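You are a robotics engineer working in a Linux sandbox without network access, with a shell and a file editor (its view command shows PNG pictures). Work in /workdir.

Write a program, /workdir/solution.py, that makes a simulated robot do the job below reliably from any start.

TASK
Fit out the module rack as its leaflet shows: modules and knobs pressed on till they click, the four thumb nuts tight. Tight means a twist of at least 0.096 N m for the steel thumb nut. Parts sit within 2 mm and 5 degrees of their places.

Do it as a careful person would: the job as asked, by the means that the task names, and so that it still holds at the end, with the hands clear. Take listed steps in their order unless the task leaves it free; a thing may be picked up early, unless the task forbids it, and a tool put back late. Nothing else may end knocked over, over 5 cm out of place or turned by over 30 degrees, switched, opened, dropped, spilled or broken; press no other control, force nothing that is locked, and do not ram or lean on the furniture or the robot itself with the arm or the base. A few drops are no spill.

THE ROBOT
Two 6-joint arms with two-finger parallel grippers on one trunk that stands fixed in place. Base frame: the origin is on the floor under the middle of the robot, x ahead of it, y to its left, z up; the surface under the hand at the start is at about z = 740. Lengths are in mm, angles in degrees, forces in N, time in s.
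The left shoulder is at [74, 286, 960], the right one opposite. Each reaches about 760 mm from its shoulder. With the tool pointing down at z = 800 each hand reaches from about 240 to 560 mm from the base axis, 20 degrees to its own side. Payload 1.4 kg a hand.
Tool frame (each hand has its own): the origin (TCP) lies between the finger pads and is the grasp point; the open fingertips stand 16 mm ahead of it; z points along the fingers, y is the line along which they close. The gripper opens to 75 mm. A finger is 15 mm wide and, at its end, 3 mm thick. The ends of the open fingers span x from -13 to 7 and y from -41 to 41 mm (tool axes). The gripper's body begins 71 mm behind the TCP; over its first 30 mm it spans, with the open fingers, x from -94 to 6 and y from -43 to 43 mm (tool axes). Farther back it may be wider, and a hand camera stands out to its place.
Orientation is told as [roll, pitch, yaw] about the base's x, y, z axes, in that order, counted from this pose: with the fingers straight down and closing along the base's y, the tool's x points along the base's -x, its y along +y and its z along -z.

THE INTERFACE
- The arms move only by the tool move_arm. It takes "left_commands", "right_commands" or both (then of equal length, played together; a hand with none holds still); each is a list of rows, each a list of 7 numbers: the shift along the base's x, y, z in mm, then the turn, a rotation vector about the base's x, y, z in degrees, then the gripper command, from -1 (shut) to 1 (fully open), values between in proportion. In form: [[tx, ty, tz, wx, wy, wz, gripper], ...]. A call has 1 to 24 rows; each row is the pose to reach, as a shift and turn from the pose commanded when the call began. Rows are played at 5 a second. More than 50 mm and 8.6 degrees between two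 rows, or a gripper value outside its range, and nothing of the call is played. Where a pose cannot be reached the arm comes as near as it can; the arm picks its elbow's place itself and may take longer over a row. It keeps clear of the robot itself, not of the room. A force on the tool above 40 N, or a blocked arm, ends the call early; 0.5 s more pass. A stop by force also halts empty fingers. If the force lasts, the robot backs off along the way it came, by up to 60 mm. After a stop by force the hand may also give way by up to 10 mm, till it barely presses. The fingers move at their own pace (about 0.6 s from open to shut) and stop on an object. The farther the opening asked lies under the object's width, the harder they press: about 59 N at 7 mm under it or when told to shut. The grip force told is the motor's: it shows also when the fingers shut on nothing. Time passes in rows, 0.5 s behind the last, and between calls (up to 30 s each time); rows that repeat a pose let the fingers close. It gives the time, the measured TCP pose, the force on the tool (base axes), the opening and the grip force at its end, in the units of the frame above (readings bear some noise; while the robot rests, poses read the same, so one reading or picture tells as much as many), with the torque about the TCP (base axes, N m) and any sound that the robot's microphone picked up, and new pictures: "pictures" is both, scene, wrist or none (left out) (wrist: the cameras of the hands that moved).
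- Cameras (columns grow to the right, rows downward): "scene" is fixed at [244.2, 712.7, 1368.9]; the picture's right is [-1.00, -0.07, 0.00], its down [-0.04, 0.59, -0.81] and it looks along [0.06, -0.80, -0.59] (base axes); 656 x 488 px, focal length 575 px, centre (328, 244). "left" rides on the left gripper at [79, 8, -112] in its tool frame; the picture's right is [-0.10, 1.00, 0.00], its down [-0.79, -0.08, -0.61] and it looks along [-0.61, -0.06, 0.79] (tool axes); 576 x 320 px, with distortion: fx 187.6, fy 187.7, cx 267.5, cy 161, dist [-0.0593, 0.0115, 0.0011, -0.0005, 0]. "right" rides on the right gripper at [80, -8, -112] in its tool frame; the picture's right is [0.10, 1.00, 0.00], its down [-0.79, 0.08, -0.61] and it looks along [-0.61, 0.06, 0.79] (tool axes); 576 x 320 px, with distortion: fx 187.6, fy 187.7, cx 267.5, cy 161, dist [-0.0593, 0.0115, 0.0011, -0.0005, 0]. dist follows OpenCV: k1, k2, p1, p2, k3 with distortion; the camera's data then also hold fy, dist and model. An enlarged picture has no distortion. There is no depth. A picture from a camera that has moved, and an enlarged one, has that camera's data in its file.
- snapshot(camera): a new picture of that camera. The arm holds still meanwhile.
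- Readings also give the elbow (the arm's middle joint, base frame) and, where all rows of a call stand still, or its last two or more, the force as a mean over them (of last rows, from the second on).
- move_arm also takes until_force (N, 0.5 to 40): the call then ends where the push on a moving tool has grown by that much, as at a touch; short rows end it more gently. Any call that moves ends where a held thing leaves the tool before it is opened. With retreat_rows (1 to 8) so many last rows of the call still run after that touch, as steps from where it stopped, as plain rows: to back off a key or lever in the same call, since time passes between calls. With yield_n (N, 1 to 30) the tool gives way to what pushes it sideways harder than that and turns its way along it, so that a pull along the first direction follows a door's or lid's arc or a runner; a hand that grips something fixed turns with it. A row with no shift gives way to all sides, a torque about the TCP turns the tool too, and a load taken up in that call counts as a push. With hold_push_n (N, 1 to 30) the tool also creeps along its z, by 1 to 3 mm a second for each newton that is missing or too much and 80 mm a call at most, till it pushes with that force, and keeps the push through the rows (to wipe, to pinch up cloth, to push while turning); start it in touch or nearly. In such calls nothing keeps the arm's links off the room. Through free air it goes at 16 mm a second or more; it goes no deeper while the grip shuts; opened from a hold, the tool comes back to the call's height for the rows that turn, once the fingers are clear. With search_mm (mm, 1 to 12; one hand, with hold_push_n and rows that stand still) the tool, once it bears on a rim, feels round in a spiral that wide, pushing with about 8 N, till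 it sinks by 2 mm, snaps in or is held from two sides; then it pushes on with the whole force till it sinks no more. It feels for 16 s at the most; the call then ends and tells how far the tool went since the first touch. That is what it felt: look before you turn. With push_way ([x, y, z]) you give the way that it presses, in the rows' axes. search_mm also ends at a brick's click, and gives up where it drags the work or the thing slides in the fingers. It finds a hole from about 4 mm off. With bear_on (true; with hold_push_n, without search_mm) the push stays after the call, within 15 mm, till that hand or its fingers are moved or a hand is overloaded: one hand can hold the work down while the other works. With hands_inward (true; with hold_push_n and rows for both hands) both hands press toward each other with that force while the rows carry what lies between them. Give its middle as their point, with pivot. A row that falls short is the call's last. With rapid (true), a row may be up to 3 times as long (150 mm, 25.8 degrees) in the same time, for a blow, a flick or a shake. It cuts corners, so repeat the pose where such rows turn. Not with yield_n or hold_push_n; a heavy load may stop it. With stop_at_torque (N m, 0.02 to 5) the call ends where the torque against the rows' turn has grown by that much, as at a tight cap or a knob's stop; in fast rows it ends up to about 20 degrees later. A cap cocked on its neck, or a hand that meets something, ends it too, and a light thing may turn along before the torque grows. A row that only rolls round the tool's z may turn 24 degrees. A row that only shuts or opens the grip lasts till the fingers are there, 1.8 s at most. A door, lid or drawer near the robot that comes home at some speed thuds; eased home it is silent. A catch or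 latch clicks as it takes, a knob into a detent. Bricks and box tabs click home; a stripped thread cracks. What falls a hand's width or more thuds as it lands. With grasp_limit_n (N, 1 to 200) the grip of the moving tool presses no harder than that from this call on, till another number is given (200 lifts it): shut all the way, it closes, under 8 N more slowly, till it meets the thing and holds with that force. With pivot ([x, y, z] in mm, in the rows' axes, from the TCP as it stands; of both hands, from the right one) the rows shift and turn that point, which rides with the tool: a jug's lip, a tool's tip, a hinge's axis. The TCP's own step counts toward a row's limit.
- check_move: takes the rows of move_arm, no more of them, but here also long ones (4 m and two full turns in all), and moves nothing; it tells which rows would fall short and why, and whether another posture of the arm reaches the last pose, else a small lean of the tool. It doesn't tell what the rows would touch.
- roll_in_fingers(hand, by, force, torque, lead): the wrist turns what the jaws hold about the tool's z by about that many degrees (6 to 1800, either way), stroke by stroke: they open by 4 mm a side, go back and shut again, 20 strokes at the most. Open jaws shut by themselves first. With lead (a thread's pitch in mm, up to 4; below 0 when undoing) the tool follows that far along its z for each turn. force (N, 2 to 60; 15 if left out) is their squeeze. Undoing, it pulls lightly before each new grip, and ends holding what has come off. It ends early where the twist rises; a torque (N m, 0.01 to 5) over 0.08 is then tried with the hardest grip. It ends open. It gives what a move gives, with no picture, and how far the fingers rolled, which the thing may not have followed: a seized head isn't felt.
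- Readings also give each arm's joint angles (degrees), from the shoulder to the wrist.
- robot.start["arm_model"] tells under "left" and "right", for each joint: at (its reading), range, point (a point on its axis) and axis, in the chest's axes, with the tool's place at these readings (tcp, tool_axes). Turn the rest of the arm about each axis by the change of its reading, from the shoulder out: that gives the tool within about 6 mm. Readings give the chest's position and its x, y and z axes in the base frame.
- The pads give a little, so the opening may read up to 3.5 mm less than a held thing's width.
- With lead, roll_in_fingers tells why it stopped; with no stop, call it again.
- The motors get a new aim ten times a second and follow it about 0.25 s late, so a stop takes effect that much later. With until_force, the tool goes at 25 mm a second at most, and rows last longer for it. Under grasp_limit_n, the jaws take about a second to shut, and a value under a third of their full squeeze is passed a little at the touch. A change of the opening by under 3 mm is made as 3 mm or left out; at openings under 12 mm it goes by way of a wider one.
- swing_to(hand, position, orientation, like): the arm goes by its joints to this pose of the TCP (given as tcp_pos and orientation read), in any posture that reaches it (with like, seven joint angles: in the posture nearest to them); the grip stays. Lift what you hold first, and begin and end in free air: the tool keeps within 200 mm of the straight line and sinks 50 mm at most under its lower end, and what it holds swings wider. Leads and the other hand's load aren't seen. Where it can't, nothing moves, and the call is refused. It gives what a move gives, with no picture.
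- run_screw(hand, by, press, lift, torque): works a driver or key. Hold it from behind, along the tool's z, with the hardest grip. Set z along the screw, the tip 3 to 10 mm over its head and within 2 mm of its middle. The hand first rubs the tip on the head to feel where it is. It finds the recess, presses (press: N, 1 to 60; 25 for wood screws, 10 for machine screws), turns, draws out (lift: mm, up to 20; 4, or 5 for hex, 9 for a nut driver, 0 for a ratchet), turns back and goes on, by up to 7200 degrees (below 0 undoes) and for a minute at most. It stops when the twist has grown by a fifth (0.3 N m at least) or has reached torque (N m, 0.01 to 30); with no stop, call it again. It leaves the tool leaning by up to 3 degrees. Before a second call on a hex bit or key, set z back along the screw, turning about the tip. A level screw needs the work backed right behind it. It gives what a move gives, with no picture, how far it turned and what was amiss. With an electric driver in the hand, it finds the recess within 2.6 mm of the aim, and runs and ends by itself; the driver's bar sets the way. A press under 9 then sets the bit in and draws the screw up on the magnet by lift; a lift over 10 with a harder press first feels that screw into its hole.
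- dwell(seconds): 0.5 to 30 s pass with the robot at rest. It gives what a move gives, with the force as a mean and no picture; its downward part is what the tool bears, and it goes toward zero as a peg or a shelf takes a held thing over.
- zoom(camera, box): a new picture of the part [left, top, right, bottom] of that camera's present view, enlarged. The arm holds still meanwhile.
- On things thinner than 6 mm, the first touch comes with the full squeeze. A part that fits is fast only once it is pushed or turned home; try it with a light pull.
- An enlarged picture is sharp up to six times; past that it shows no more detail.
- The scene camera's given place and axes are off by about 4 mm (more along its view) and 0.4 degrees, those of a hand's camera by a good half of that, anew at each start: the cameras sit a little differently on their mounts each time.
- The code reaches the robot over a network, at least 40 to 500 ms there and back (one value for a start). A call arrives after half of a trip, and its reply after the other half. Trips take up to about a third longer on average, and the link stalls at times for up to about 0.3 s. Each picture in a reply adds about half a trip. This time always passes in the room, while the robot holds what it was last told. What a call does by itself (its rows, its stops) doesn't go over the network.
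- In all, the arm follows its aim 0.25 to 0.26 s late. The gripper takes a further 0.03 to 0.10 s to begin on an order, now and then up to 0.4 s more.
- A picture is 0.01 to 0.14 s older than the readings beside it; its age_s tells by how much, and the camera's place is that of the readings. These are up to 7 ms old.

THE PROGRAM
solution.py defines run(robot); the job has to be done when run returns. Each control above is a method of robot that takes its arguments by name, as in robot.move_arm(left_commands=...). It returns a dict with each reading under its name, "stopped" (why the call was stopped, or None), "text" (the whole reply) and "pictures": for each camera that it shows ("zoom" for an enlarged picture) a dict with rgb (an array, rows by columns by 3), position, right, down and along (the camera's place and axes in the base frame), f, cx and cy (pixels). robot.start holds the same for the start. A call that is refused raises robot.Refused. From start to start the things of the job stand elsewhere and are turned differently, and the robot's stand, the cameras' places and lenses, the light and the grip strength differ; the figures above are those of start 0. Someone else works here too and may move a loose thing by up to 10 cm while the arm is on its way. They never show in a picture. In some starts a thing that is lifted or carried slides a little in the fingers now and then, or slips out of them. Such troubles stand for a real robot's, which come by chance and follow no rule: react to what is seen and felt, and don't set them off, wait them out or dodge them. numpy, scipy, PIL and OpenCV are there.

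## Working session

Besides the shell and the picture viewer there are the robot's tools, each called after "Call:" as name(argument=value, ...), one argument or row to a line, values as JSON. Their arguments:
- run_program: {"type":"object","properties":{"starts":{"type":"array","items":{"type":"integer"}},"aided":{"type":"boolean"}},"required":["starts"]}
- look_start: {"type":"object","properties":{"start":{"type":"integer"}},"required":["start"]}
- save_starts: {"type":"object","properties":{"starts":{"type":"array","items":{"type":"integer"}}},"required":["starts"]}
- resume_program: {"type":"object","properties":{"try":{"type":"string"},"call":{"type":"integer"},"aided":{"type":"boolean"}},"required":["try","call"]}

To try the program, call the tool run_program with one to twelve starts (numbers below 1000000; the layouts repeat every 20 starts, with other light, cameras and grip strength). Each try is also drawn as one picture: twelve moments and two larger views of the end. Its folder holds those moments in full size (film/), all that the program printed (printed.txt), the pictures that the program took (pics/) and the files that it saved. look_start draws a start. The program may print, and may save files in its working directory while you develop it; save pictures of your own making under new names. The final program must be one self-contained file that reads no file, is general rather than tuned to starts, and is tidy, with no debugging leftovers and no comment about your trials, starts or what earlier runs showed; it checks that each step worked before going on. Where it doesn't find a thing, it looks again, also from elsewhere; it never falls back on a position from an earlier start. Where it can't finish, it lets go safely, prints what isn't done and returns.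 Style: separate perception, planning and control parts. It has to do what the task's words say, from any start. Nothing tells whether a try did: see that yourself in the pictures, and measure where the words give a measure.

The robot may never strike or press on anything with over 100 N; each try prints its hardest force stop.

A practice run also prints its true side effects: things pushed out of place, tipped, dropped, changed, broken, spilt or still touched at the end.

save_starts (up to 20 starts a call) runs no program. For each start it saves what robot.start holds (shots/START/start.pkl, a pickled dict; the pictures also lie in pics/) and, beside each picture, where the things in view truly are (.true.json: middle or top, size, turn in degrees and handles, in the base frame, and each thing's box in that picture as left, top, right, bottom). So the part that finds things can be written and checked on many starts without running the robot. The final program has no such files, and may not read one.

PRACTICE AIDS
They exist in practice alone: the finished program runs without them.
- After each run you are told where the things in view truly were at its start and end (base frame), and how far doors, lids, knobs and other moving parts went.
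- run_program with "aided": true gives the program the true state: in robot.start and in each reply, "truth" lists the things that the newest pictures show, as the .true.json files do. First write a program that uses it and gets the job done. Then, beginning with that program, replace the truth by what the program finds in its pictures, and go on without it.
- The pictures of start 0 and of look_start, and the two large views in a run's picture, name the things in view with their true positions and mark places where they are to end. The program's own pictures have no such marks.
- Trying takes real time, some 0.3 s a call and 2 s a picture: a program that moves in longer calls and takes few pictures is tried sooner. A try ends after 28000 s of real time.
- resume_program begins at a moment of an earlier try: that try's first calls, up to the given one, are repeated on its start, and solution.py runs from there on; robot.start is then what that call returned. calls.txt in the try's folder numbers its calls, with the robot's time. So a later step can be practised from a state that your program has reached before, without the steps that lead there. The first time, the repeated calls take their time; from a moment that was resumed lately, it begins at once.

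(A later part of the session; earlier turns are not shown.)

Call:
run_program(
  starts=[133,127,120,134,135,122,139,112,138,130],
)

```text
start 133: the program ran to its end; ended at 2507 s after 1122 calls; force stops 0; side effects: none; picture: runs/028_start133/film.png
truly, at the start (base frame, mm): red module middle [521.0, -225.0, 786.0], turned -90.0 degrees; large red knob middle [406.0, 195.0, 758.0], turned -139.0 degrees; small red knob middle [408.0, 6.0, 758.0], turned -84.0 degrees; steel thumb nut middle [358.0, -1.0, 756.0], turned -5.0 degrees; blue module middle [521.0, 190.0, 786.0], turned -90.0 degrees; large blue knob middle [372.0, -107.0, 758.0], turned -127.0 degrees; small blue knob middle [265.0, -48.0, 748.0], turned -95.0 degrees; steel thumb nut middle [353.0, 131.0, 756.0], turned -26.0 degrees; yellow module middle [543.0, -127.0, 770.0], turned 92.0 degrees; large yellow knob middle [406.0, -154.0, 758.0], turned -108.0 degrees; small yellow knob middle [402.0, 85.0, 758.0], turned -63.0 degrees; green module middle [619.0, 301.0, 770.0], turned -11.0 degrees; large green knob middle [408.0, -208.0, 758.0], turned -124.0 degrees; small green knob middle [397.0, 360.0, 748.0], turned 180.0 degrees; steel thumb nut middle [358.0, 183.0, 756.0], turned 59.0 degrees; grey project board middle [451.0, 20.0, 745.0], turned -90.0 degrees
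truly, at the end (base frame, mm): red module middle [512.0, 83.0, 799.0], turned -90.0 degrees; large red knob middle [486.0, 83.0, 826.0], turned -111.0 degrees; small red knob middle [558.0, 83.0, 826.0], turned -121.0 degrees; steel thumb nut middle [451.0, 41.0, 822.0], turned 114.0 degrees; blue module middle [511.0, 41.0, 799.0], turned -90.0 degrees; large blue knob middle [485.0, 41.0, 826.0], turned -83.0 degrees; small blue knob middle [557.0, 41.0, 826.0], turned -25.0 degrees; steel thumb nut middle [451.0, -1.0, 822.0], turned 1.0 degrees; yellow module middle [511.0, -1.0, 799.0], turned -90.0 degrees; large yellow knob middle [485.0, -1.0, 826.0], turned 165.0 degrees; small yellow knob middle [557.0, -1.0, 826.0], turned -40.0 degrees; steel thumb nut middle [451.0, -43.0, 822.0], turned 94.0 degrees; green module middle [511.0, -43.0, 799.0], turned -90.0 degrees; large green knob middle [485.0, -43.0, 826.0], turned 132.0 degrees; small green knob middle [397.0, 360.0, 748.0], turned 180.0 degrees; steel thumb nut middle [452.0, 83.0, 822.0], turned 60.0 degrees
[1038] Setback: the green small knob is not as it was last seen.
[1051] Setback: the green small knob is not as it was last seen.
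[1063] Setback: the green small knob is not as it was last seen.
[1075] Setback: the green small knob is not as it was last seen.
[1086] Setback: the green small knob is not as it was last seen.
[1096] Setback: the green small knob is not as it was last seen.
[1108] Setback: the green small knob is not as it was last seen.
[1122] Setback: the green small knob is not as it was last seen.
ABORT

start 127: the program ran to its end; ended at 2286 s after 1029 calls; force stops 0; side effects: none; picture: runs/028_start127/film.png
truly, at the start (base frame, mm): red module middle [492.0, -219.0, 770.0], turned 90.0 degrees; large red knob middle [403.0, -107.0, 758.0], turned 1.0 degrees; small red knob middle [364.0, 102.0, 758.0], turned -2.0 degrees; steel thumb nut middle [335.0, 60.0, 756.0], turned 115.0 degrees; blue module middle [554.0, 177.0, 770.0], turned -106.0 degrees; large blue knob middle [638.0, 50.0, 751.0], turned 95.0 degrees; small blue knob middle [276.0, -84.0, 748.0], turned -156.0 degrees; steel thumb nut middle [403.0, 107.0, 756.0], turned -169.0 degrees; yellow module middle [521.0, -150.0, 786.0], turned -90.0 degrees; large yellow knob middle [361.0, -67.0, 758.0], turned 88.0 degrees; small yellow knob middle [308.0, -129.0, 758.0], turned 58.0 degrees; steel thumb nut middle [370.0, 18.0, 756.0], turned -178.0 degrees; green module middle [438.0, 280.0, 770.0], turned -91.0 degrees; large green knob middle [275.0, -46.0, 753.0], turned -93.0 degrees; small green knob middle [427.0, 333.0, 758.0], turned -141.0 degrees; steel thumb nut middle [409.0, -43.0, 756.0], turned -154.0 degrees
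truly, at the end (base frame, mm): red module middle [511.0, 83.0, 799.0], turned -90.0 degrees; large red knob middle [485.0, 83.0, 826.0], turned 71.0 degrees; small red knob middle [557.0, 83.0, 826.0], turned 48.0 degrees; steel thumb nut middle [451.0, -1.0, 822.0], turned 67.0 degrees; blue module middle [511.0, 41.0, 799.0], turned -90.0 degrees; large blue knob middle [485.0, 41.0, 826.0], turned 105.0 degrees; small blue knob middle [557.0, 41.0, 826.0], turned -110.0 degrees; steel thumb nut middle [451.0, 83.0, 822.0], turned -163.0 degrees; yellow module middle [511.0, -1.0, 799.0], turned -90.0 degrees; large yellow knob middle [485.0, -1.0, 826.0], turned 74.0 degrees; small yellow knob middle [557.0, -1.0, 826.0], turned 77.0 degrees; steel thumb nut middle [451.0, -43.0, 822.0], turned 123.0 degrees; green module middle [511.0, -43.0, 799.0], turned -90.0 degrees; large green knob middle [485.0, -43.0, 826.0], turned -78.0 degrees; small green knob middle [557.0, -43.0, 826.0], turned -174.0 degrees; steel thumb nut middle [451.0, 41.0, 822.0], turned -138.0 degrees
[73] Setback: the red module is not as it was last seen.
[1029] The rack is fitted out.

start 120: the program ran to its end; ended at 2311 s after 932 calls; force stops 0; side effects: none; picture: runs/028_start120/film.png
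truly, at the start (base frame, mm): red module middle [383.0, -289.0, 770.0], turned -109.0 degrees; large red knob middle [284.0, -206.0, 758.0], turned -75.0 degrees; small red knob middle [214.0, 119.0, 758.0], turned 132.0 degrees; steel thumb nut middle [256.0, 156.0, 756.0], turned -63.0 degrees; blue module middle [421.0, 140.0, 786.0], turned -90.0 degrees; large blue knob middle [297.0, 147.0, 758.0], turned 65.0 degrees; small blue knob middle [283.0, -324.0, 758.0], turned 140.0 degrees; steel thumb nut middle [253.0, 78.0, 756.0], turned -112.0 degrees; yellow module middle [421.0, -200.0, 786.0], turned -90.0 degrees; large yellow knob middle [288.0, -104.0, 758.0], turned 164.0 degrees; small yellow knob middle [291.0, -27.0, 758.0], turned -56.0 degrees; steel thumb nut middle [235.0, -85.0, 756.0], turned -152.0 degrees; green module middle [454.0, 242.0, 770.0], turned -28.0 degrees; large green knob middle [282.0, -271.0, 758.0], turned 132.0 degrees; small green knob middle [170.0, 267.0, 748.0], turned 85.0 degrees; steel thumb nut middle [226.0, -209.0, 756.0], turned 110.0 degrees
truly, at the end (base frame, mm): red module middle [411.0, 34.0, 799.0], turned -90.0 degrees; large red knob middle [385.0, 34.0, 826.0], turned 24.0 degrees; small red knob middle [457.0, 33.0, 826.0], turned 96.0 degrees; steel thumb nut middle [351.0, -92.0, 822.0], turned -6.0 degrees; blue module middle [411.0, -8.0, 799.0], turned -90.0 degrees; large blue knob middle [385.0, -8.0, 826.0], turned 25.0 degrees; small blue knob middle [457.0, -9.0, 826.0], turned 107.0 degrees; steel thumb nut middle [351.0, 34.0, 822.0], turned -46.0 degrees; yellow module middle [411.0, -50.0, 799.0], turned -90.0 degrees; large yellow knob middle [385.0, -50.0, 826.0], turned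 35.0 degrees; small yellow knob middle [457.0, -51.0, 826.0], turned -113.0 degrees; steel thumb nut middle [351.0, -8.0, 822.0], turned -87.0 degrees; green module middle [411.0, -92.0, 799.0], turned -90.0 degrees; large green knob middle [385.0, -92.0, 826.0], turned 69.0 degrees; small green knob middle [170.0, 267.0, 748.0], turned 85.0 degrees; steel thumb nut middle [351.0, -50.0, 822.0], turned 57.0 degrees
[467] Setback: the thumb nut is not as it was last seen.
[902] Setback: the left arm stopped: row 5 (row 5: the arm would meet the robot's body; short by 11.0 mm and 0.0 degrees).
[907] Setback: the left arm stopped: row 5 (row 5: the arm would meet the robot's body; short by 7.0 mm and 0.0 degrees).
[912] Setback: the left arm stopped: row 5 (row 5: the arm would meet the robot's body; short by 8.0 mm and 0.0 degrees).
[917] Setback: the left arm stopped: row 5 (row 5: the arm would meet the robot's body; short by 5.0 mm and 0.0 degrees).
[922] Setback: the left arm stopped: row 5 (row 5: the arm would meet the robot's body; short by 5.0 mm and 0.0 degrees).
[927] Setback: the left arm stopped: row 5 (row 5: the arm would meet the robot's body; short by 7.0 mm and 0.0 degrees).
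[932] Setback: the left arm stopped: row 5 (row 5: the arm would meet the robot's body; short by 5.0 mm and 0.0 degrees).
ABORT

start 134: the program ran to its end; ended at 2479 s after 956 calls; force stops 0; side effects: none; picture: runs/028_start134/film.png
truly, at the start (base frame, mm): red module middle [521.0, -175.0, 786.0], turned -90.0 degrees; large red knob middle [339.0, 65.0, 758.0], turned -13.0 degrees; small red knob middle [351.0, 249.0, 758.0], turned 39.0 degrees; blue module middle [549.0, 234.0, 770.0], turned 78.0 degrees; large blue knob middle [400.0, 148.0, 758.0], turned -121.0 degrees; small blue knob middle [401.0, -137.0, 758.0], turned -64.0 degrees; steel thumb nut middle [394.0, 87.0, 756.0], turned -124.0 degrees; yellow module middle [521.0, -100.0, 786.0], turned -90.0 degrees; large yellow knob middle [328.0, 19.0, 758.0], turned 33.0 degrees; small yellow knob middle [314.0, -37.0, 758.0], turned -48.0 degrees; steel thumb nut middle [643.0, -72.0, 746.0], turned 41.0 degrees; green module middle [503.0, 364.0, 770.0], turned -72.0 degrees; large green knob middle [322.0, -139.0, 758.0], turned -61.0 degrees; small green knob middle [293.0, 255.0, 758.0], turned 88.0 degrees; steel thumb nut middle [425.0, -72.0, 756.0], turned 34.0 degrees; grey project board middle [451.0, 70.0, 745.0], turned -90.0 degrees
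truly, at the end (base frame, mm): red module middle [511.0, 133.0, 799.0], turned -90.0 degrees; large red knob middle [485.0, 133.0, 826.0], turned 86.0 degrees; small red knob middle [557.0, 134.0, 826.0], turned 109.0 degrees; blue module middle [511.0, 91.0, 799.0], turned -90.0 degrees; large blue knob middle [485.0, 91.0, 826.0], turned -119.0 degrees; small blue knob middle [557.0, 91.0, 826.0], turned -48.0 degrees; steel thumb nut middle [451.0, 133.0, 822.0], turned -23.0 degrees; yellow module middle [511.0, 49.0, 799.0], turned -90.0 degrees; small yellow knob middle [557.0, 49.0, 826.0], turned 17.0 degrees; steel thumb nut middle [451.0, 7.0, 822.0], turned -89.0 degrees; green module middle [511.0, 7.0, 799.0], turned -90.0 degrees; large green knob middle [485.0, 7.0, 826.0], turned -2.0 degrees; small green knob middle [557.0, 7.0, 826.0], turned 159.0 degrees; steel thumb nut middle [451.0, 49.0, 822.0], turned 69.0 degrees; tape tray middle [354.0, 525.0, 765.0], turned -90.0 degrees; folded teal t-shirt middle [465.0, -429.0, 769.0], turned -89.0 degrees
[956] The rack is fitted out.

start 135: the program ran to its end; ended at 2456 s after 1084 calls; force stops 0; side effects: none; picture: runs/028_start135/film.png
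truly, at the start (base frame, mm): red module middle [522.0, -229.0, 770.0], turned -84.0 degrees; large red knob middle [560.0, -66.0, 758.0], turned 124.0 degrees; small red knob middle [458.0, 202.0, 758.0], turned -141.0 degrees; steel thumb nut middle [344.0, 63.0, 756.0], turned 17.0 degrees; blue module middle [435.0, 164.0, 770.0], turned -87.0 degrees; large blue knob middle [282.0, 186.0, 758.0], turned 86.0 degrees; small blue knob middle [372.0, -203.0, 758.0], turned 18.0 degrees; steel thumb nut middle [592.0, -7.0, 746.0], turned -136.0 degrees; yellow module middle [471.0, -150.0, 786.0], turned -90.0 degrees; large yellow knob middle [327.0, 19.0, 758.0], turned -75.0 degrees; small yellow knob middle [277.0, -81.0, 758.0], turned 24.0 degrees; steel thumb nut middle [390.0, 215.0, 756.0], turned 139.0 degrees; green module middle [478.0, 304.0, 770.0], turned -75.0 degrees; large green knob middle [257.0, -253.0, 758.0], turned -33.0 degrees; small green knob middle [216.0, 199.0, 748.0], turned -88.0 degrees; steel thumb nut middle [277.0, -12.0, 756.0], turned -50.0 degrees
truly, at the end (base frame, mm): red module middle [461.0, 83.0, 799.0], turned -90.0 degrees; large red knob middle [435.0, 84.0, 826.0], turned 163.0 degrees; small red knob middle [507.0, 83.0, 826.0], turned 13.0 degrees; steel thumb nut middle [401.0, 84.0, 822.0], turned -165.0 degrees; blue module middle [461.0, 41.0, 799.0], turned -90.0 degrees; large blue knob middle [435.0, 41.0, 826.0], turned 158.0 degrees; small blue knob middle [507.0, 42.0, 826.0], turned -19.0 degrees; steel thumb nut middle [401.0, -42.0, 822.0], turned -26.0 degrees; yellow module middle [461.0, -1.0, 799.0], turned -90.0 degrees; large yellow knob middle [435.0, 0.0, 826.0], turned 72.0 degrees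; small yellow knob middle [507.0, -1.0, 826.0], turned -13.0 degrees; steel thumb nut middle [401.0, 42.0, 822.0], turned -73.0 degrees; green module middle [461.0, -43.0, 799.0], turned -90.0 degrees; large green knob middle [435.0, -43.0, 826.0], turned 45.0 degrees; small green knob middle [507.0, -42.0, 826.0], turned 168.0 degrees; steel thumb nut middle [401.0, 0.0, 822.0], turned 96.0 degrees
[1084] The rack is fitted out.

start 122: the program ran to its end; ended at 2053 s after 1000 calls; force stops 0; side effects: none; picture: runs/028_start122/film.png
truly, at the start (base frame, mm): red module middle [471.0, -125.0, 786.0], turned -90.0 degrees; large red knob middle [310.0, 217.0, 758.0], turned 82.0 degrees; small red knob middle [557.0, 147.0, 758.0], turned 48.0 degrees; steel thumb nut middle [303.0, -19.0, 756.0], turned -49.0 degrees; blue module middle [471.0, 290.0, 786.0], turned -90.0 degrees; large blue knob middle [357.0, 244.0, 758.0], turned -153.0 degrees; small blue knob middle [536.0, -176.0, 758.0], turned -10.0 degrees; steel thumb nut middle [346.0, 288.0, 756.0], turned 71.0 degrees; yellow module middle [461.0, -35.0, 770.0], turned 87.0 degrees; large yellow knob middle [293.0, 265.0, 758.0], turned -148.0 degrees; small yellow knob middle [256.0, -31.0, 758.0], turned 145.0 degrees; steel thumb nut middle [577.0, 17.0, 749.0], turned -90.0 degrees; green module middle [432.0, 410.0, 770.0], turned -64.0 degrees; large green knob middle [358.0, -133.0, 758.0], turned -127.0 degrees; small green knob middle [555.0, 351.0, 758.0], turned -46.0 degrees; steel thumb nut middle [316.0, 123.0, 756.0], turned 97.0 degrees
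truly, at the end (base frame, mm): red module middle [461.0, 183.0, 799.0], turned -90.0 degrees; large red knob middle [435.0, 183.0, 826.0], turned 63.0 degrees; small red knob middle [507.0, 183.0, 826.0], turned 30.0 degrees; steel thumb nut middle [401.0, 141.0, 822.0], turned 104.0 degrees; blue module middle [461.0, 141.0, 799.0], turned -90.0 degrees; large blue knob middle [435.0, 141.0, 826.0], turned -108.0 degrees; small blue knob middle [507.0, 141.0, 826.0], turned -38.0 degrees; steel thumb nut middle [401.0, 57.0, 822.0], turned 132.0 degrees; yellow module middle [461.0, 99.0, 799.0], turned -90.0 degrees; large yellow knob middle [435.0, 99.0, 826.0], turned 155.0 degrees; small yellow knob middle [507.0, 99.0, 826.0], turned -165.0 degrees; steel thumb nut middle [401.0, 99.0, 822.0], turned 30.0 degrees; green module middle [461.0, 57.0, 799.0], turned -90.0 degrees; large green knob middle [435.0, 57.0, 826.0], turned -45.0 degrees; small green knob middle [507.0, 57.0, 826.0], turned -105.0 degrees; steel thumb nut middle [401.0, 183.0, 822.0], turned 132.0 degrees
[1000] The rack is fitted out.

start 139: the program ran to its end; ended at 2068 s after 864 calls; force stops 0; side effects: none; picture: runs/028_start139/film.png
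truly, at the start (base frame, mm): red module middle [535.0, -365.0, 770.0], turned -87.0 degrees; large red knob middle [348.0, -256.0, 758.0], turned -26.0 degrees; small red knob middle [356.0, -13.0, 758.0], turned -9.0 degrees; steel thumb nut middle [468.0, 43.0, 756.0], turned -3.0 degrees; blue module middle [471.0, 90.0, 786.0], turned -90.0 degrees; large blue knob middle [303.0, 81.0, 758.0], turned -53.0 degrees; small blue knob middle [376.0, -297.0, 758.0], turned 130.0 degrees; steel thumb nut middle [557.0, -14.0, 756.0], turned 3.0 degrees; yellow module middle [471.0, -250.0, 786.0], turned -90.0 degrees; large yellow knob middle [315.0, 31.0, 758.0], turned 73.0 degrees; small yellow knob middle [309.0, -195.0, 758.0], turned 64.0 degrees; steel thumb nut middle [329.0, -151.0, 756.0], turned 36.0 degrees; green module middle [471.0, 165.0, 786.0], turned -90.0 degrees; large green knob middle [320.0, -362.0, 758.0], turned -13.0 degrees; small green knob middle [519.0, 209.0, 758.0], turned 169.0 degrees; steel thumb nut middle [357.0, 115.0, 756.0], turned 18.0 degrees
truly, at the end (base frame, mm): red module middle [461.0, -17.0, 799.0], turned -90.0 degrees; large red knob middle [435.0, -17.0, 826.0], turned 73.0 degrees; small red knob middle [507.0, -17.0, 826.0], turned 20.0 degrees; steel thumb nut middle [401.0, -100.0, 822.0], turned 72.0 degrees; blue module middle [461.0, -59.0, 799.0], turned -90.0 degrees; large blue knob middle [435.0, -59.0, 826.0], turned -4.0 degrees; small blue knob middle [507.0, -59.0, 826.0], turned 63.0 degrees; steel thumb nut middle [401.0, -58.0, 822.0], turned 28.0 degrees; yellow module middle [461.0, -101.0, 799.0], turned -90.0 degrees; large yellow knob middle [435.0, -101.0, 826.0], turned 113.0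 degrees; small yellow knob middle [507.0, -101.0, 826.0], turned -19.0 degrees; steel thumb nut middle [400.0, -142.0, 822.0], turned -70.0 degrees; green module middle [460.0, -143.0, 799.0], turned -90.0 degrees; large green knob middle [434.0, -143.0, 826.0], turned -94.0 degrees; small green knob middle [506.0, -143.0, 826.0], turned 133.0 degrees; steel thumb nut middle [401.0, -16.0, 822.0], turned -38.0 degrees
[864] The rack is fitted out.

start 112: the program ran to its end; ended at 2201 s after 774 calls; force stops 0; side effects: none; picture: runs/028_start112/film.png
truly, at the start (base frame, mm): red module middle [601.0, -302.0, 770.0], turned 74.0 degrees; large red knob middle [310.0, -28.0, 758.0], turned -177.0 degrees; small red knob middle [403.0, 15.0, 758.0], turned 175.0 degrees; steel thumb nut middle [351.0, -10.0, 756.0], turned 160.0 degrees; blue module middle [521.0, 140.0, 786.0], turned -90.0 degrees; large blue knob middle [350.0, 105.0, 758.0], turned 137.0 degrees; small blue knob middle [452.0, -296.0, 758.0], turned 149.0 degrees; steel thumb nut middle [614.0, 47.0, 756.0], turned -123.0 degrees; yellow module middle [538.0, -167.0, 770.0], turned -83.0 degrees; large yellow knob middle [615.0, -51.0, 758.0], turned 16.0 degrees; small yellow knob middle [314.0, 59.0, 758.0], turned -62.0 degrees; steel thumb nut middle [380.0, -226.0, 756.0], turned -97.0 degrees; green module middle [525.0, 250.0, 770.0], turned 151.0 degrees; large green knob middle [399.0, -268.0, 758.0], turned 125.0 degrees; small green knob middle [374.0, 184.0, 758.0], turned -103.0 degrees; steel thumb nut middle [427.0, 108.0, 756.0], turned 6.0 degrees
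truly, at the end (base frame, mm): red module middle [511.0, 33.0, 799.0], turned -90.0 degrees; large red knob middle [310.0, -28.0, 758.0], turned -175.0 degrees; small red knob middle [410.0, 13.0, 758.0], turned 172.0 degrees; steel thumb nut middle [304.0, -7.0, 760.0], turned -82.0 degrees; blue module middle [511.0, -9.0, 799.0], turned -90.0 degrees; large blue knob middle [350.0, 105.0, 758.0], turned 137.0 degrees; small blue knob middle [452.0, -296.0, 758.0], turned 149.0 degrees; steel thumb nut middle [614.0, 47.0, 756.0], turned -123.0 degrees; yellow module middle [511.0, -51.0, 799.0], turned -90.0 degrees; large yellow knob middle [615.0, -51.0, 758.0], turned 16.0 degrees; small yellow knob middle [313.0, 59.0, 758.0], turned -65.0 degrees; steel thumb nut middle [380.0, -226.0, 756.0], turned -97.0 degrees; green module middle [384.0, -5.0, 780.0], turned -3.0 degrees; large green knob middle [399.0, -268.0, 758.0], turned 125.0 degrees; small green knob middle [374.0, 184.0, 758.0], turned -103.0 degrees; steel thumb nut middle [427.0, 108.0, 756.0], turned 7.0 degrees
[263] Setback: the right arm stopped: stopped in row 6 (right hand): the held thing left the tool; the commanded pose is now the measured one.
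[276] Setback: the right arm stopped: stopped in row 9 (right hand): the held thing left the tool; the commanded pose is now the measured one.
[362] Setback: the green module is not to be seen.
[480] Setback: the green module is not to be seen.
[560] Setback: the green module is not to be seen.
[653] Setback: the green module is not to be seen.
[722] Setback: the green module is not to be seen.
[774] Setback: the green module is not to be seen.
ABORT

start 138: the program ran to its end; ended at 2412 s after 1001 calls; force stops 1, the hardest at 40 N; side effects: none; picture: runs/028_start138/film.png
truly, at the start (base frame, mm): red module middle [613.0, -158.0, 769.0], turned 3.0 degrees; large red knob middle [355.0, 134.0, 758.0], turned 91.0 degrees; small red knob middle [380.0, -57.0, 758.0], turned -174.0 degrees; steel thumb nut middle [338.0, 190.0, 756.0], turned -69.0 degrees; blue module middle [498.0, 217.0, 770.0], turned -91.0 degrees; large blue knob middle [359.0, 76.0, 758.0], turned -112.0 degrees; small blue knob middle [315.0, -188.0, 758.0], turned 95.0 degrees; steel thumb nut middle [614.0, 132.0, 756.0], turned 105.0 degrees; yellow module middle [503.0, -91.0, 770.0], turned -68.0 degrees; large yellow knob middle [385.0, -98.0, 758.0], turned -1.0 degrees; small yellow knob middle [394.0, 186.0, 758.0], turned -164.0 degrees; steel thumb nut middle [350.0, 20.0, 756.0], turned -160.0 degrees; green module middle [536.0, 338.0, 770.0], turned -81.0 degrees; large green knob middle [371.0, -221.0, 758.0], turned -94.0 degrees; small green knob middle [307.0, 280.0, 758.0], turned 62.0 degrees; steel thumb nut middle [371.0, 248.0, 756.0], turned 106.0 degrees
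truly, at the end (base frame, mm): red module middle [511.0, 133.0, 799.0], turned -90.0 degrees; large red knob middle [485.0, 134.0, 826.0], turned 97.0 degrees; small red knob middle [557.0, 133.0, 826.0], turned -91.0 degrees; steel thumb nut middle [451.0, 134.0, 822.0], turned 105.0 degrees; blue module middle [511.0, 91.0, 799.0], turned -90.0 degrees; large blue knob middle [485.0, 91.0, 826.0], turned 15.0 degrees; small blue knob middle [557.0, 91.0, 826.0], turned 119.0 degrees; steel thumb nut middle [451.0, 50.0, 822.0], turned -178.0 degrees; yellow module middle [511.0, 49.0, 799.0], turned -90.0 degrees; large yellow knob middle [485.0, 49.0, 826.0], turned 45.0 degrees; small yellow knob middle [557.0, 49.0, 826.0], turned -90.0 degrees; steel thumb nut middle [451.0, 8.0, 822.0], turned -21.0 degrees; green module middle [511.0, 7.0, 799.0], turned -90.0 degrees; large green knob middle [485.0, 7.0, 826.0], turned -165.0 degrees; small green knob middle [557.0, 8.0, 826.0], turned -41.0 degrees; steel thumb nut middle [451.0, 92.0, 822.0], turned -144.0 degrees
[416] Setback: the left arm stopped: stopped in row 7 (left hand): the force on the tool passed its limit at 40 N (the readings are from after the stop); the commanded pose is now the measured one.
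[1001] The rack is fitted out.

start 130: the program ran to its end; ended at 2792 s after 1132 calls; force stops 0; side effects: none; picture: runs/028_start130/film.png
truly, at the start (base frame, mm): red module middle [571.0, -275.0, 786.0], turned -90.0 degrees; large red knob middle [375.0, 129.0, 758.0], turned -85.0 degrees; small red knob middle [454.0, 151.0, 758.0], turned 30.0 degrees; steel thumb nut middle [389.0, 81.0, 756.0], turned -147.0 degrees; blue module middle [571.0, 140.0, 786.0], turned -90.0 degrees; large blue knob middle [461.0, 106.0, 758.0], turned -139.0 degrees; small blue knob middle [310.0, -63.0, 748.0], turned 90.0 degrees; steel thumb nut middle [427.0, -29.0, 756.0], turned -102.0 degrees; yellow module middle [571.0, -200.0, 786.0], turned -90.0 degrees; large yellow knob middle [427.0, 18.0, 758.0], turned 66.0 degrees; small yellow knob middle [437.0, -74.0, 758.0], turned -120.0 degrees; steel thumb nut middle [520.0, 94.0, 756.0], turned -164.0 degrees; green module middle [502.0, 236.0, 770.0], turned 92.0 degrees; large green knob middle [311.0, -279.0, 751.0], turned -85.0 degrees; small green knob middle [356.0, 286.0, 758.0], turned -115.0 degrees; steel thumb nut middle [448.0, -188.0, 756.0], turned 78.0 degrees
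truly, at the end (base frame, mm): red module middle [561.0, 33.0, 799.0], turned -90.0 degrees; large red knob middle [535.0, 33.0, 826.0], turned -95.0 degrees; small red knob middle [453.0, 203.0, 758.0], turned -83.0 degrees; steel thumb nut middle [501.0, 33.0, 822.0], turned 162.0 degrees; blue module middle [561.0, -9.0, 799.0], turned -90.0 degrees; large blue knob middle [535.0, -8.0, 826.0], turned -62.0 degrees; small blue knob middle [310.0, -63.0, 748.0], turned 90.0 degrees; steel thumb nut middle [501.0, -51.0, 822.0], turned -47.0 degrees; yellow module middle [561.0, -51.0, 799.0], turned -90.0 degrees; large yellow knob middle [535.0, -51.0, 826.0], turned 1.0 degrees; small yellow knob middle [437.0, -74.0, 758.0], turned -120.0 degrees; steel thumb nut middle [501.0, -9.0, 822.0], turned -90.0 degrees; green module middle [561.0, -93.0, 799.0], turned -90.0 degrees; large green knob middle [443.0, -297.0, 758.0], turned -43.0 degrees; small green knob middle [356.0, 286.0, 758.0], turned -115.0 degrees; steel thumb nut middle [501.0, -93.0, 822.0], turned 107.0 degrees
[136] Setback: the left arm does not reach that pose.
[158] Setback: the left arm stopped: stopped in row 9 (left hand): the held thing left the tool; the commanded pose is now the measured one.
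[248] Setback: the blue module is not to be seen.
[337] Setback: the blue module is not to be seen.
[351] Setback: the left arm stopped: stopped in row 10 (left hand): the held thing left the tool; the commanded pose is now the measured one.
[512] Setback: the right arm does not reach that pose.
[554] Setback: the thumb nut is not as it was last seen.
[1132] Setback: the green large knob is not as it was last seen.
ABORT
```

```bash
cd /workdir; awk -F'[][]' '$2>=1022 && $2<=1066' runs/028_start133/trace.txt | cut -c1-190; grep -n "SNATCH" runs/028_start*/trace.txt | cut -c1-150
```

```text
[1022]     see l f350 cam [ 0.4 -0.  -0.2  0.  -0.1  0. ] B0.84
[1024]     see l f350 cam [-0.   0.8  0.2  0.  -0.1  0.2] R0.77 B0.86
[1024]     verdict [-96. 325.  -3.] 8 n2 green small knob a90 0.15 0.02
[1026]     see l f350 cam [-0.9 -0.6  0.6 -0.  -0.1 -0. ] R0.78 B0.85 gm0.75 tn0.81
[1028]     see l f350 cam [ 0.  -0.   0.   0.1 -0.1 -0. ] R0.73 B0.86 rm0.83 bm0.66 tn0.85 rlk0.66
[1030]     see l f350 cam [-0.1  0.1 -0.   0.1 -0.   0.1] B0.84
[1030]     verdict [-113.  354.   -3.] 8 n2 green small knob a90 0.39 0.02
[1030] SEARCHED 1 2291.10 cpu 2.67
[1032]     see l f673 cam [-0.1  0.1  0.1 -0.   0.1 -0.2] B0.77
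[1032]     verdict [-115.  345.   -3.] 12 n1 green small knob a90 0.60 0.09
[1034]     see l f693 cam [-0.  0. -0. -0. -0. -0.] B0.88
[1034]     verdict [-115.  345.   -3.] 12 n2 green small knob a89 0.60 0.09
[1034]  examined green small knob [-114.2  340.5   -2.3] a89 0.69
[1034]  PLAN green small knob via cost 17.7/0.4 left w16/32 yaw-91 tilt-1 roll0 -> [-68. 273.   7.] a90 yaw89 tilt-0 roll0 cpu 1
[1036]     see l f543 cam [ 0.4 -0.3 -0.2 -0.  -0.1  0.1] B0.80 gsk0.34
[1037]    go [ 0.8  0.5 -1.6 -0.2 -0.2  0.2]
[1038]     see l f737 cam [-0.  -0.2  0.2 -0.  -0.  -0.1] B0.64 gsk0.12
[1038] PRINT Setback: the green small knob is not as it was last seen.
[1042]     see l f676 cam [ 0.  -0.3  0.1 -0.   0.   0. ] B0.88
[1042]     verdict [-114.  340.   -2.] 12 n1 green small knob a89 0.67 0.01
[1044]     see l f682 cam [ 0.   0.3  0.1  0.1 -0.   0. ] B0.82
[1044]     verdict [-114.  340.   -2.] 12 n2 green small knob a90 0.67 0.06
[1047]     see l f670 cam [-0.  -0.2  0.  -0.  -0.  -0. ] B0.76
[1047]     verdict [-114.  340.   -2.] 12 n3 green small knob a91 0.67 0.07
[1047]  examined green small knob [-114.2  340.3   -2.7] a91 0.75
[1047]  PLAN green small knob via cost 17.7/0.3 left w16/32 yaw-91 tilt1 roll0 -> [-71. 286.   7.] a90 yaw68 tilt-0 roll0 cpu 1
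[1049]     see l f539 cam [ 0.5 -0.5 -0.2 -0.1 -0.2 -0. ] B0.78 gsk0.35
[1050]    go [-0.5  0.1 -0.5 -0.2  0.1 -0.1]
[1051]     see l f737 cam [-0.1 -0.2  0.2 -0.  -0.1 -0.1] B0.62 gsk0.10
[1051] PRINT Setback: the green small knob is not as it was last seen.
[1054]     see l f689 cam [-0.3  0.5 -0.   0.1  0.1  0.3] B0.48
[1054]     verdict [-114.  340.   -3.] 12 n1 green small knob a89 0.42 0.04
[1057]     see l f700 cam [-0.   0.1  0.1  0.   0.  -0. ] B0.85
[1057]     verdict [-114.  340.   -3.] 12 n2 green small knob a90 0.54 0.06
[1059]     see l f718 cam [ 0.   0.2 -0.   0.  -0.   0. ] B0.88
[1059]     verdict [-114.  340.   -3.] 12 n3 green small knob a90 0.57 0.06
[1059]  examined green small knob [-114.3  340.8   -2.5] a90 0.62
[1059]  PLAN green small knob via cost 17.7/0.4 left w16/32 yaw-92 tilt-0 roll0 -> [-67. 294.   7.] a90 yaw87 tilt-0 roll0 cpu 1
[1061]     see l f539 cam [ 0.5 -0.3 -0.3 -0.  -0.1  0. ] B0.73 gsk0.32
[1062]    go [ 0.5  1.2  0.1 -0.2  0.   0.1]
[1063]     see l f737 cam [-0.1 -0.2  0.2 -0.  -0.1 -0.1] B0.66 gsk0.12
[1063] PRINT Setback: the green small knob is not as it was last seen.
[1066]     see l f677 cam [ 0.   0.2 -0.1  0.   0.   0. ] B0.88
[1066]     verdict [-114.  340.   -2.] 12 n1 green small knob a91 0.61 0.06
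runs/028_start120/trace.txt:1089:[897]  SNATCH green small knob 10.48 left cost 1.74 w16/28 yaw-4 tilt-25 roll3
runs/028_start120/trace.txt:1094:[904]  SNATCH green small knob 10.99 left cost 1.71 w16/28 yaw-4 tilt-26 roll2
runs/028_start120/trace.txt:1099:[909]  SNATCH green small knob 9.17 left cost 1.69 w16/24 yaw-6 tilt-24 roll5
runs/028_start120/trace.txt:1104:[914]  SNATCH green small knob 11.01 left cost 1.82 w16/28 yaw-3 tilt-24 roll3
runs/028_start120/trace.txt:1109:[919]  SNATCH green small knob 11.68 left cost 1.74 w16/28 yaw-2 tilt-27 roll3
runs/028_start120/trace.txt:1114:[924]  SNATCH green small knob 10.99 left cost 1.57 w15/24 yaw-5 tilt-26 roll3
runs/028_start120/trace.txt:1119:[929]  SNATCH green small knob 10.98 left cost 1.58 w16/24 yaw-5 tilt-26 roll2
runs/028_start127/trace.txt:885:[731]  SNATCH blue large knob left cost 3.35 w26/36 yaw-30 tilt38 roll-20
runs/028_start130/trace.txt:1318:[1099]  SNATCH green large knob 6.88 None
runs/028_start133/trace.txt:560:[439]  SNATCH thumb nut right cost 4.68 w20/32 yaw26 tilt36 roll23
runs/028_start134/trace.txt:397:[239]  SNATCH thumb nut right cost 8.18 w20/32 yaw4 tilt26 roll18
runs/028_start135/trace.txt:498:[379]  SNATCH thumb nut 10.97 right cost 2.32 w18/28 yaw83 tilt54 roll-2
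runs/028_start135/trace.txt:863:[755]  SNATCH red large knob 6.10 None
runs/028_start138/trace.txt:193:[73]  SNATCH red module right cost 1.12 w50/72 yaw91 tilt33 roll-15
runs/028_start139/trace.txt:429:[278]  SNATCH thumb nut 10.79 left cost 3.17 w20/32 yaw-0 tilt20 roll-19
```

```bash
cd /workdir; cat src/p4_find.py
```

```text
# ======================================================================================================
# Perception: finding and recognising things
# ======================================================================================================

class Cues:
    """Maps of how well each pixel of a picture suits an edge in each of eight directions, and each material."""

    def __init__(self, picture):
        self.picture, image = picture, picture.image
        gx, gy = (cv2.Sobel(image, cv2.CV_32F, *order, scale=0.25) for order in ((1, 0), (0, 1)))
        xx, xy, yy = (gx * gx).sum(2), (gx * gy).sum(2), (gy * gy).sum(2)
        steps = np.sqrt(np.abs(np.dstack([c * c * xx + 2 * c * s * xy + s * s * yy for c, s in
                                          ((np.cos(a), np.sin(a)) for a in np.arange(8) * np.pi / 8)])))
        along = (steps / (steps.max(2, keepdims=True) + 1e-6)) ** 4
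        self.edge = cv2.GaussianBlur(along * edge_contrast(steps, image.mean(2, keepdims=True)), (0, 0), 0.7)
        self.odds = 0.1 + 0.9 * material_odds(image)

    def votes(self, shape, T, others, shifts):
        """The support for a shape at each of some shifts from a pose, and the most that it could have."""
        picture = self.picture
        edges = Edges(picture, [(shape, T), picture.hand, *others], [0], pitch=4)
        pixels = picture.project(edges.points([T]) + shifts[:, None])[0]
        heading = np.round(np.arctan2(edges.normal[:, 1], edges.normal[:, 0]) * 8 / np.pi).astype(int) % 8
        support = picture.holds(pixels) * edges.trust
        for side, cue, channel in ((0, self.edge, heading), (-2, self.odds, edges.before), (2, self.odds, edges.after)):
            spot = np.clip(np.round(pixels + side * edges.normal).astype(int), 0, picture.size - 1)
            support = support * cue[spot[..., 1], spot[..., 0], channel]
        return support.sum(1), edges.trust.sum()


def level_shifts(span, step):
    steps = np.arange(-np.ceil(span / step), np.ceil(span / step) + 1) * step
    return np.array([(x, y, 0.0) for x in steps for y in steps])


def best_guesses(shape, poses, others, pictures, span, count):
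    """Slides a shape from each of some poses over the level; returns the poses that the pictures support best."""
    grain = np.clip(shape.radius / 18, 0.9, 4.5)
    middles = np.array([carry(T, shape.middle) for T in poses])
    extent = np.linalg.norm(middles - middles.mean(0), axis=1).max() + shape.radius + 1.4 * span
    parts = [picture.around(middles.mean(0), extent, grain) for picture in pictures]
    cues, shifts, guesses = [Cues(part) for part in parts if part], level_shifts(span, 1.3 * grain), []
    for T in poses if cues else []:
        support, due = (sum(column) for column in zip(*(cue.votes(shape, T, others, shifts) for cue in cues)))
        guesses.append((support.max() / (due + 15), shifted(T, shifts[support.argmax()])))
    return [T for _, T in sorted(guesses, key=lambda guess: -guess[0])[:count]]


class Fit:
    """A shape's pose, refined from a guess by its edges in some pictures, and how well these match."""

    CAMERA_SLOP = 0.8       # how far the pictures may disagree about a place

    def __init__(self, shape, guess, prior, others, pictures):
        self.shape, self.T = shape, guess
        stiffness = np.eye(6 + 3 * len(pictures)) / self.CAMERA_SLOP ** 2
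        stiffness[:6, :6] = np.linalg.inv(prior)
        offsets, slop = np.zeros((len(pictures), 3)), np.clip(shape.radius / 7, 2.5, 10)
        for reach_mm in (slop, slop / 2.5):
            middle, views = carry(self.T, shape.middle), []
            for k, picture in enumerate(pictures):
                part = picture.around(middle, shape.radius + reach_mm, max(0.25, reach_mm / 8))
                if part:
                    reach = max(3, reach_mm * part.f / np.linalg.norm(middle - part.eye))
                    edges = Edges(part, [(shape, shifted(self.T, offsets[k])), part.hand, *others], [0], pitch=6)
                    views += [(k, edges.search(reach), reach, edges.noise())] if len(edges.pixels) else []
            for share in np.linspace(1, 0, 5):
                H, pull = stiffness, stiffness @ np.r_[twist_to(self.T, guess), -offsets.ravel()]
                for k, edges, reach, noise in views:
                    sigma = 0.9 * (reach / 2) ** share
                    miss, weight, rate = edges.compare([shifted(self.T, offsets[k])], sigma)
                    weight = weight / (noise * sigma / 0.9) ** 2
                    rate = np.hstack([rate, np.kron(np.arange(len(pictures)) == k, rate[:, :3])])
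                    H, pull = H + rate.T @ (rate * weight[:, None]), pull + rate.T @ (weight * miss)
                step = np.linalg.solve(H, pull)
                self.T, offsets = nudged(self.T, step[:6]), offsets + step[6:].reshape(-1, 3)
        self.covariance = np.linalg.inv(H)[:6, :6]
        matched = sum(edges.compare([shifted(self.T, offsets[k])], 0.9)[1] @ edges.trust for k, edges, _, _ in views)
        self.score = matched / (8 + sum(edges.trust.sum() for _, edges, _, _ in views))


def find_rack(world, picture, near=None):
    """The best fit of the rack, near a pose or anywhere, in a picture whose camera may be several degrees off."""
    shape = Shape().add(world.rack.shape, np.zeros(3))
    for module in world.modules.values():
        if module.parent is world.rack:
            shape.add(module.shape, module.local[:3, 3])
    shape.done()
    if near is None:
        poses = [pose((x, y, BOARD_Z), rots(2, yaw * DEG)) for x in range(360, 700, 90) for y in range(-225, 230, 90)
                 for yaw in range(-18, 19, 6)]
    else:
        poses = [near @ pose(shift, rots(2, yaw * DEG)) for shift in level_shifts(40, 40)[::2] for yaw in (-5, 0, 5)]
    fits = [Fit(shape, T, spread(20, 5), [], [picture])
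            for T in best_guesses(shape, poses, [], [picture], 45 if near is None else 25, 6)]
    return max(fits, key=lambda fit: fit.score, default=None)


def find_held(world, thing, picture):
    """The best fit of a thing that may have slid down or swung between the fingers."""
    tool, T, others = world.pose(thing.parent), world.pose(thing), world.solids([thing])
    pads = carry(tool, GRIP_POINT)
    poses = [pose(pads - slide * EZ, rot(swing * DEG * tool[:3, 1])) @ shifted(T, -pads)
             for slide in (0, 2, 4, 6, 9, 12) for swing in (0, -5, 5, -12, 12, -22, 22)]
    fits = [Fit(thing.shape, guess, spread((1, 1, 2), 2, guess[:3, :3] @ thing.shape.middle), others, [picture])
            for guess in best_guesses(thing.shape, poses, others, [picture], 1, 6)]
    return max(fits, key=lambda fit: fit.score - 0.2 * np.linalg.norm(twist_to(T, fit.T)[3:]), default=None)


LYING_MODULE = 88 * DEG
SEARCH_AREA = np.array([[-262.0, -355.0], [160.0, 358.0]])        # where parts can lie, in the frame of the site


def resting(shape, R, middle, floor):
    """The pose of a shape that is turned by R and rests on a level, with its middle over a point."""
    return pose((*(middle - R @ shape.middle)[:2], floor - (shape.skin @ R[2]).min()), R)


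def likely_poses(world, thing, place):
    """The poses in which a thing may rest at a place, by kind of rest, each kind with its spread."""
    floors = np.unique(world.floor(place + level_shifts(17, 17)))

    def poses(turns, yaws):
        return [resting(thing.shape, rots(2, yaw) @ R, place, floor) for floor in levels for R in turns
                for yaw in np.linspace(0, 2 * np.pi, yaws, endpoint=False)]

    if thing.kind == "module":
        levels = [BOARD_Z]
        return [(poses([np.eye(3)], 36), spread((8, 8, 0.3), (0.3, 0.3, 8))),
                (poses(rots(0, [LYING_MODULE, -LYING_MODULE]), 36), spread((8, 8, 1.5), (2, 2, 8), 30 * EZ))]
    levels, flat = floors, spread((3, 3, 0.3), (0.5, 0.5, 15))
    kinds = [(poses([np.eye(3)], 1), flat), (poses([rots(0, np.pi)], 1), flat), (poses([rots(0, np.pi / 2)], 16), flat)]
    if len(floors) > 1:
        levels = [TABLE_Z]
        kinds.append((poses(rots(0, np.array([35, 145]) * DEG), 4), spread((3, 3, 1.5), 8)))
    return kinds


def best_views(pictures, place, others, count):
    """The pictures that show a place best, from directions as different as there are."""
    rated = []
    for picture in pictures:
        pixel, depth = picture.project(place)
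        ray = place - picture.eye
        hidden = cast(picture.eye, unit(ray + level_shifts(5, 5)), [picture.hand, (STAND, np.eye(4)), *others])[0] < np.linalg.norm(ray) - 25
        if depth > 0 and picture.holds(pixel, 10) and hidden.mean() < 0.5:
            rated.append([min(picture.f / depth, 2.5) * (1 - hidden.mean()), picture, ray])
    chosen = []
    while rated and len(chosen) < count:
        _, picture, ray = rated.pop(int(np.argmax([entry[0] for entry in rated])))
        chosen.append(picture)
        for entry in rated:
            entry[0] *= min(1.0, 0.4 + angle_between(ray, entry[2]))
    return chosen


def same_rest(thing, A, B):
    """Whether two poses of a thing are about the same; a round thing may be spun about its axis."""
    turn = np.linalg.norm(twist_to(A, B)[3:]) if thing.kind == "module" else angle_between(A[:3, 2], B[:3, 2])
    return turn < 25 * DEG and np.linalg.norm(carry(A, thing.shape.middle) - carry(B, thing.shape.middle)) < 12


def supported(world, shape, T):
    """Whether a thing in this pose rests on the level that lies under its middle."""
    return np.abs(world.floor(carry(T, shape.middle) + level_shifts(5, 5)) - carry(T, shape.skin)[:, 2].min()).min() < 5


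class Verdict:
    """Which of some things lies at a place, and how: the best fit, and its lead over any other answer."""

    def __init__(self, world, things, place, pictures, span):
        others, fits = world.solids(but=things), []
        self.views = best_views(pictures, place, others, 3)
        for thing in things if self.views else []:
            for poses, prior in likely_poses(world, thing, place):
                guesses = best_guesses(thing.shape, poses, others, self.views, span, min(4, len(poses)))
                fits += [(Fit(thing.shape, T, prior, others, self.views), thing) for T in guesses]
        fits = sorted((entry for entry in fits if supported(world, entry[0].shape, entry[0].T)), key=lambda entry: -entry[0].score)
        self.score = self.lead = 0.0
        if fits:
            self.fit, self.thing = fits[0]
            rivals = [fit.score for fit, thing in fits if thing is not self.thing or not same_rest(thing, fit.T, self.fit.T)]
            self.score = self.fit.score
            self.lead = self.score - max(rivals, default=0.0)
        self.merit = self.score + min(self.lead, 0.15)


def unexplained(world, picture):
    """For each pixel: the point that it shows a little over the floor, and whether no known thing is in the way."""
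    step = 3
    pixels = np.stack(np.meshgrid(*(np.arange(1, n + 2, step) for n in picture.size)), -1)
    solids = [(world.board.shape, world.pose(world.board)), picture.hand, (STAND, np.eye(4)), *world.solids([world.board])]
    _, owner, _, material = cast(picture.eye, picture.rays(pixels.reshape(-1, 2)), solids)
    taken = ((owner > 0) | ((owner == 0) & (material == MATERIAL["any"]))).reshape(pixels.shape[:2]).astype(np.uint8)
    taken = cv2.dilate(np.kron(taken, np.ones((step, step), np.uint8)), np.ones((5, 5), np.uint8))
    width, height = picture.size
    points = picture.on_level(np.stack(np.meshgrid(np.arange(width), np.arange(height)), -1), BOARD_Z + 5)
    on_site = carry(inverse(world.site), points)[..., :2]
    return points, (taken[:height, :width] == 0) & ((on_site > SEARCH_AREA[0]) & (on_site < SEARCH_AREA[1])).all(-1)


def pixel_areas(points):
    return np.linalg.norm(np.cross(np.gradient(points, axis=0), np.gradient(points, axis=1)), axis=2)


def module_spot(world, picture, colour):
    """The middle of the largest patch of a colour, if that is too large for a knob."""
    points, free = unexplained(world, picture)
    patch = free & (material_odds(cv2.blur(picture.image, (3, 3)))[..., MATERIAL[colour]] > 0.6)
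    count, labels = cv2.connectedComponents(patch.astype(np.uint8))
    areas = np.bincount(labels.ravel(), (pixel_areas(points) * patch).ravel(), count)
    if areas.max() < 1500:
        return None
    return picture.on_level(np.argwhere(labels == areas.argmax()).mean(0)[::-1], BOARD_Z + 30)


def outline_strengths(image, free, grain):
    """How strong the edges round each pixel are in their weakest direction, and in their strongest."""
    gx, gy = (cv2.Sobel(np.log(image + 12), cv2.CV_32F, *order, scale=0.125) * free[..., None] for order in ((1, 0), (0, 1)))
    steepness = np.sqrt((gx * gx + gy * gy).sum(2)) + 1e-6
    weight = np.clip(steepness - 0.02, 0, 0.08) / steepness ** 2 * 1000 / grain
    xx, xy, yy = (cv2.GaussianBlur(((a * b).sum(2) * weight).astype(np.float32), (0, 0), 8 / grain)
                  for a, b in ((gx, gx), (gx, gy), (gy, gy)))
    half_gap = np.hypot((xx - yy) / 2, xy)
    return (xx + yy) / 2 - half_gap, (xx + yy) / 2 + half_gap


def small_spots(world, picture):
    """Small patches that stand out from the floor round them: strength, place, and the colours that they have."""
    points, free = unexplained(world, picture)
    if not free.any():
        return []
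    areas = pixel_areas(points)
    grain = np.sqrt(np.median(areas[free]))
    image = cv2.GaussianBlur(picture.image, (0, 0), 0.8)
    floor = cv2.medianBlur(np.clip(image, 0, 255).astype(np.uint8), 2 * int(np.clip(22 / grain, 8, 45)) + 1)
    odd = np.minimum(np.abs(np.log((image + 10) / (floor + 10.0))).max(2), 0.5) * free
    odd = cv2.GaussianBlur(odd.astype(np.float32), (0, 0), 4.5 / grain)
    peaks = (odd >= cv2.dilate(odd, np.ones((2 * int(9 / grain) + 1,) * 2, np.uint8))) & (odd > 0.09) & free
    (weakest, strongest), odds, spots = outline_strengths(image, free, grain), material_odds(image), []
    ring = 21 * rots(2, np.arange(0, 360, 15) * DEG)[:, :, 0]
    for peak in map(tuple, np.argwhere(peaks & (weakest > 7))):
        around = np.abs(points - points[peak]).max(2) < 14
        near, surround = free & around, np.sort(picture.at(picture.project(points[peak] + ring)[0][None], odd)[0])[-4]
        colours = [colour for colour in COLOURS if areas[near] @ (odds[near, MATERIAL[colour]] > 0.55) > 12]
        strength = weakest[peak] ** 2 / strongest[peak] * (odd[peak] - 0.7 * surround) * (near.sum() / around.sum()) ** 4
        if strength > (0.15 if colours else 0.5):
            spots.append((strength, picture.on_level(peak[::-1], world.floor(points[peak]) + 7), colours))
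    return spots
```

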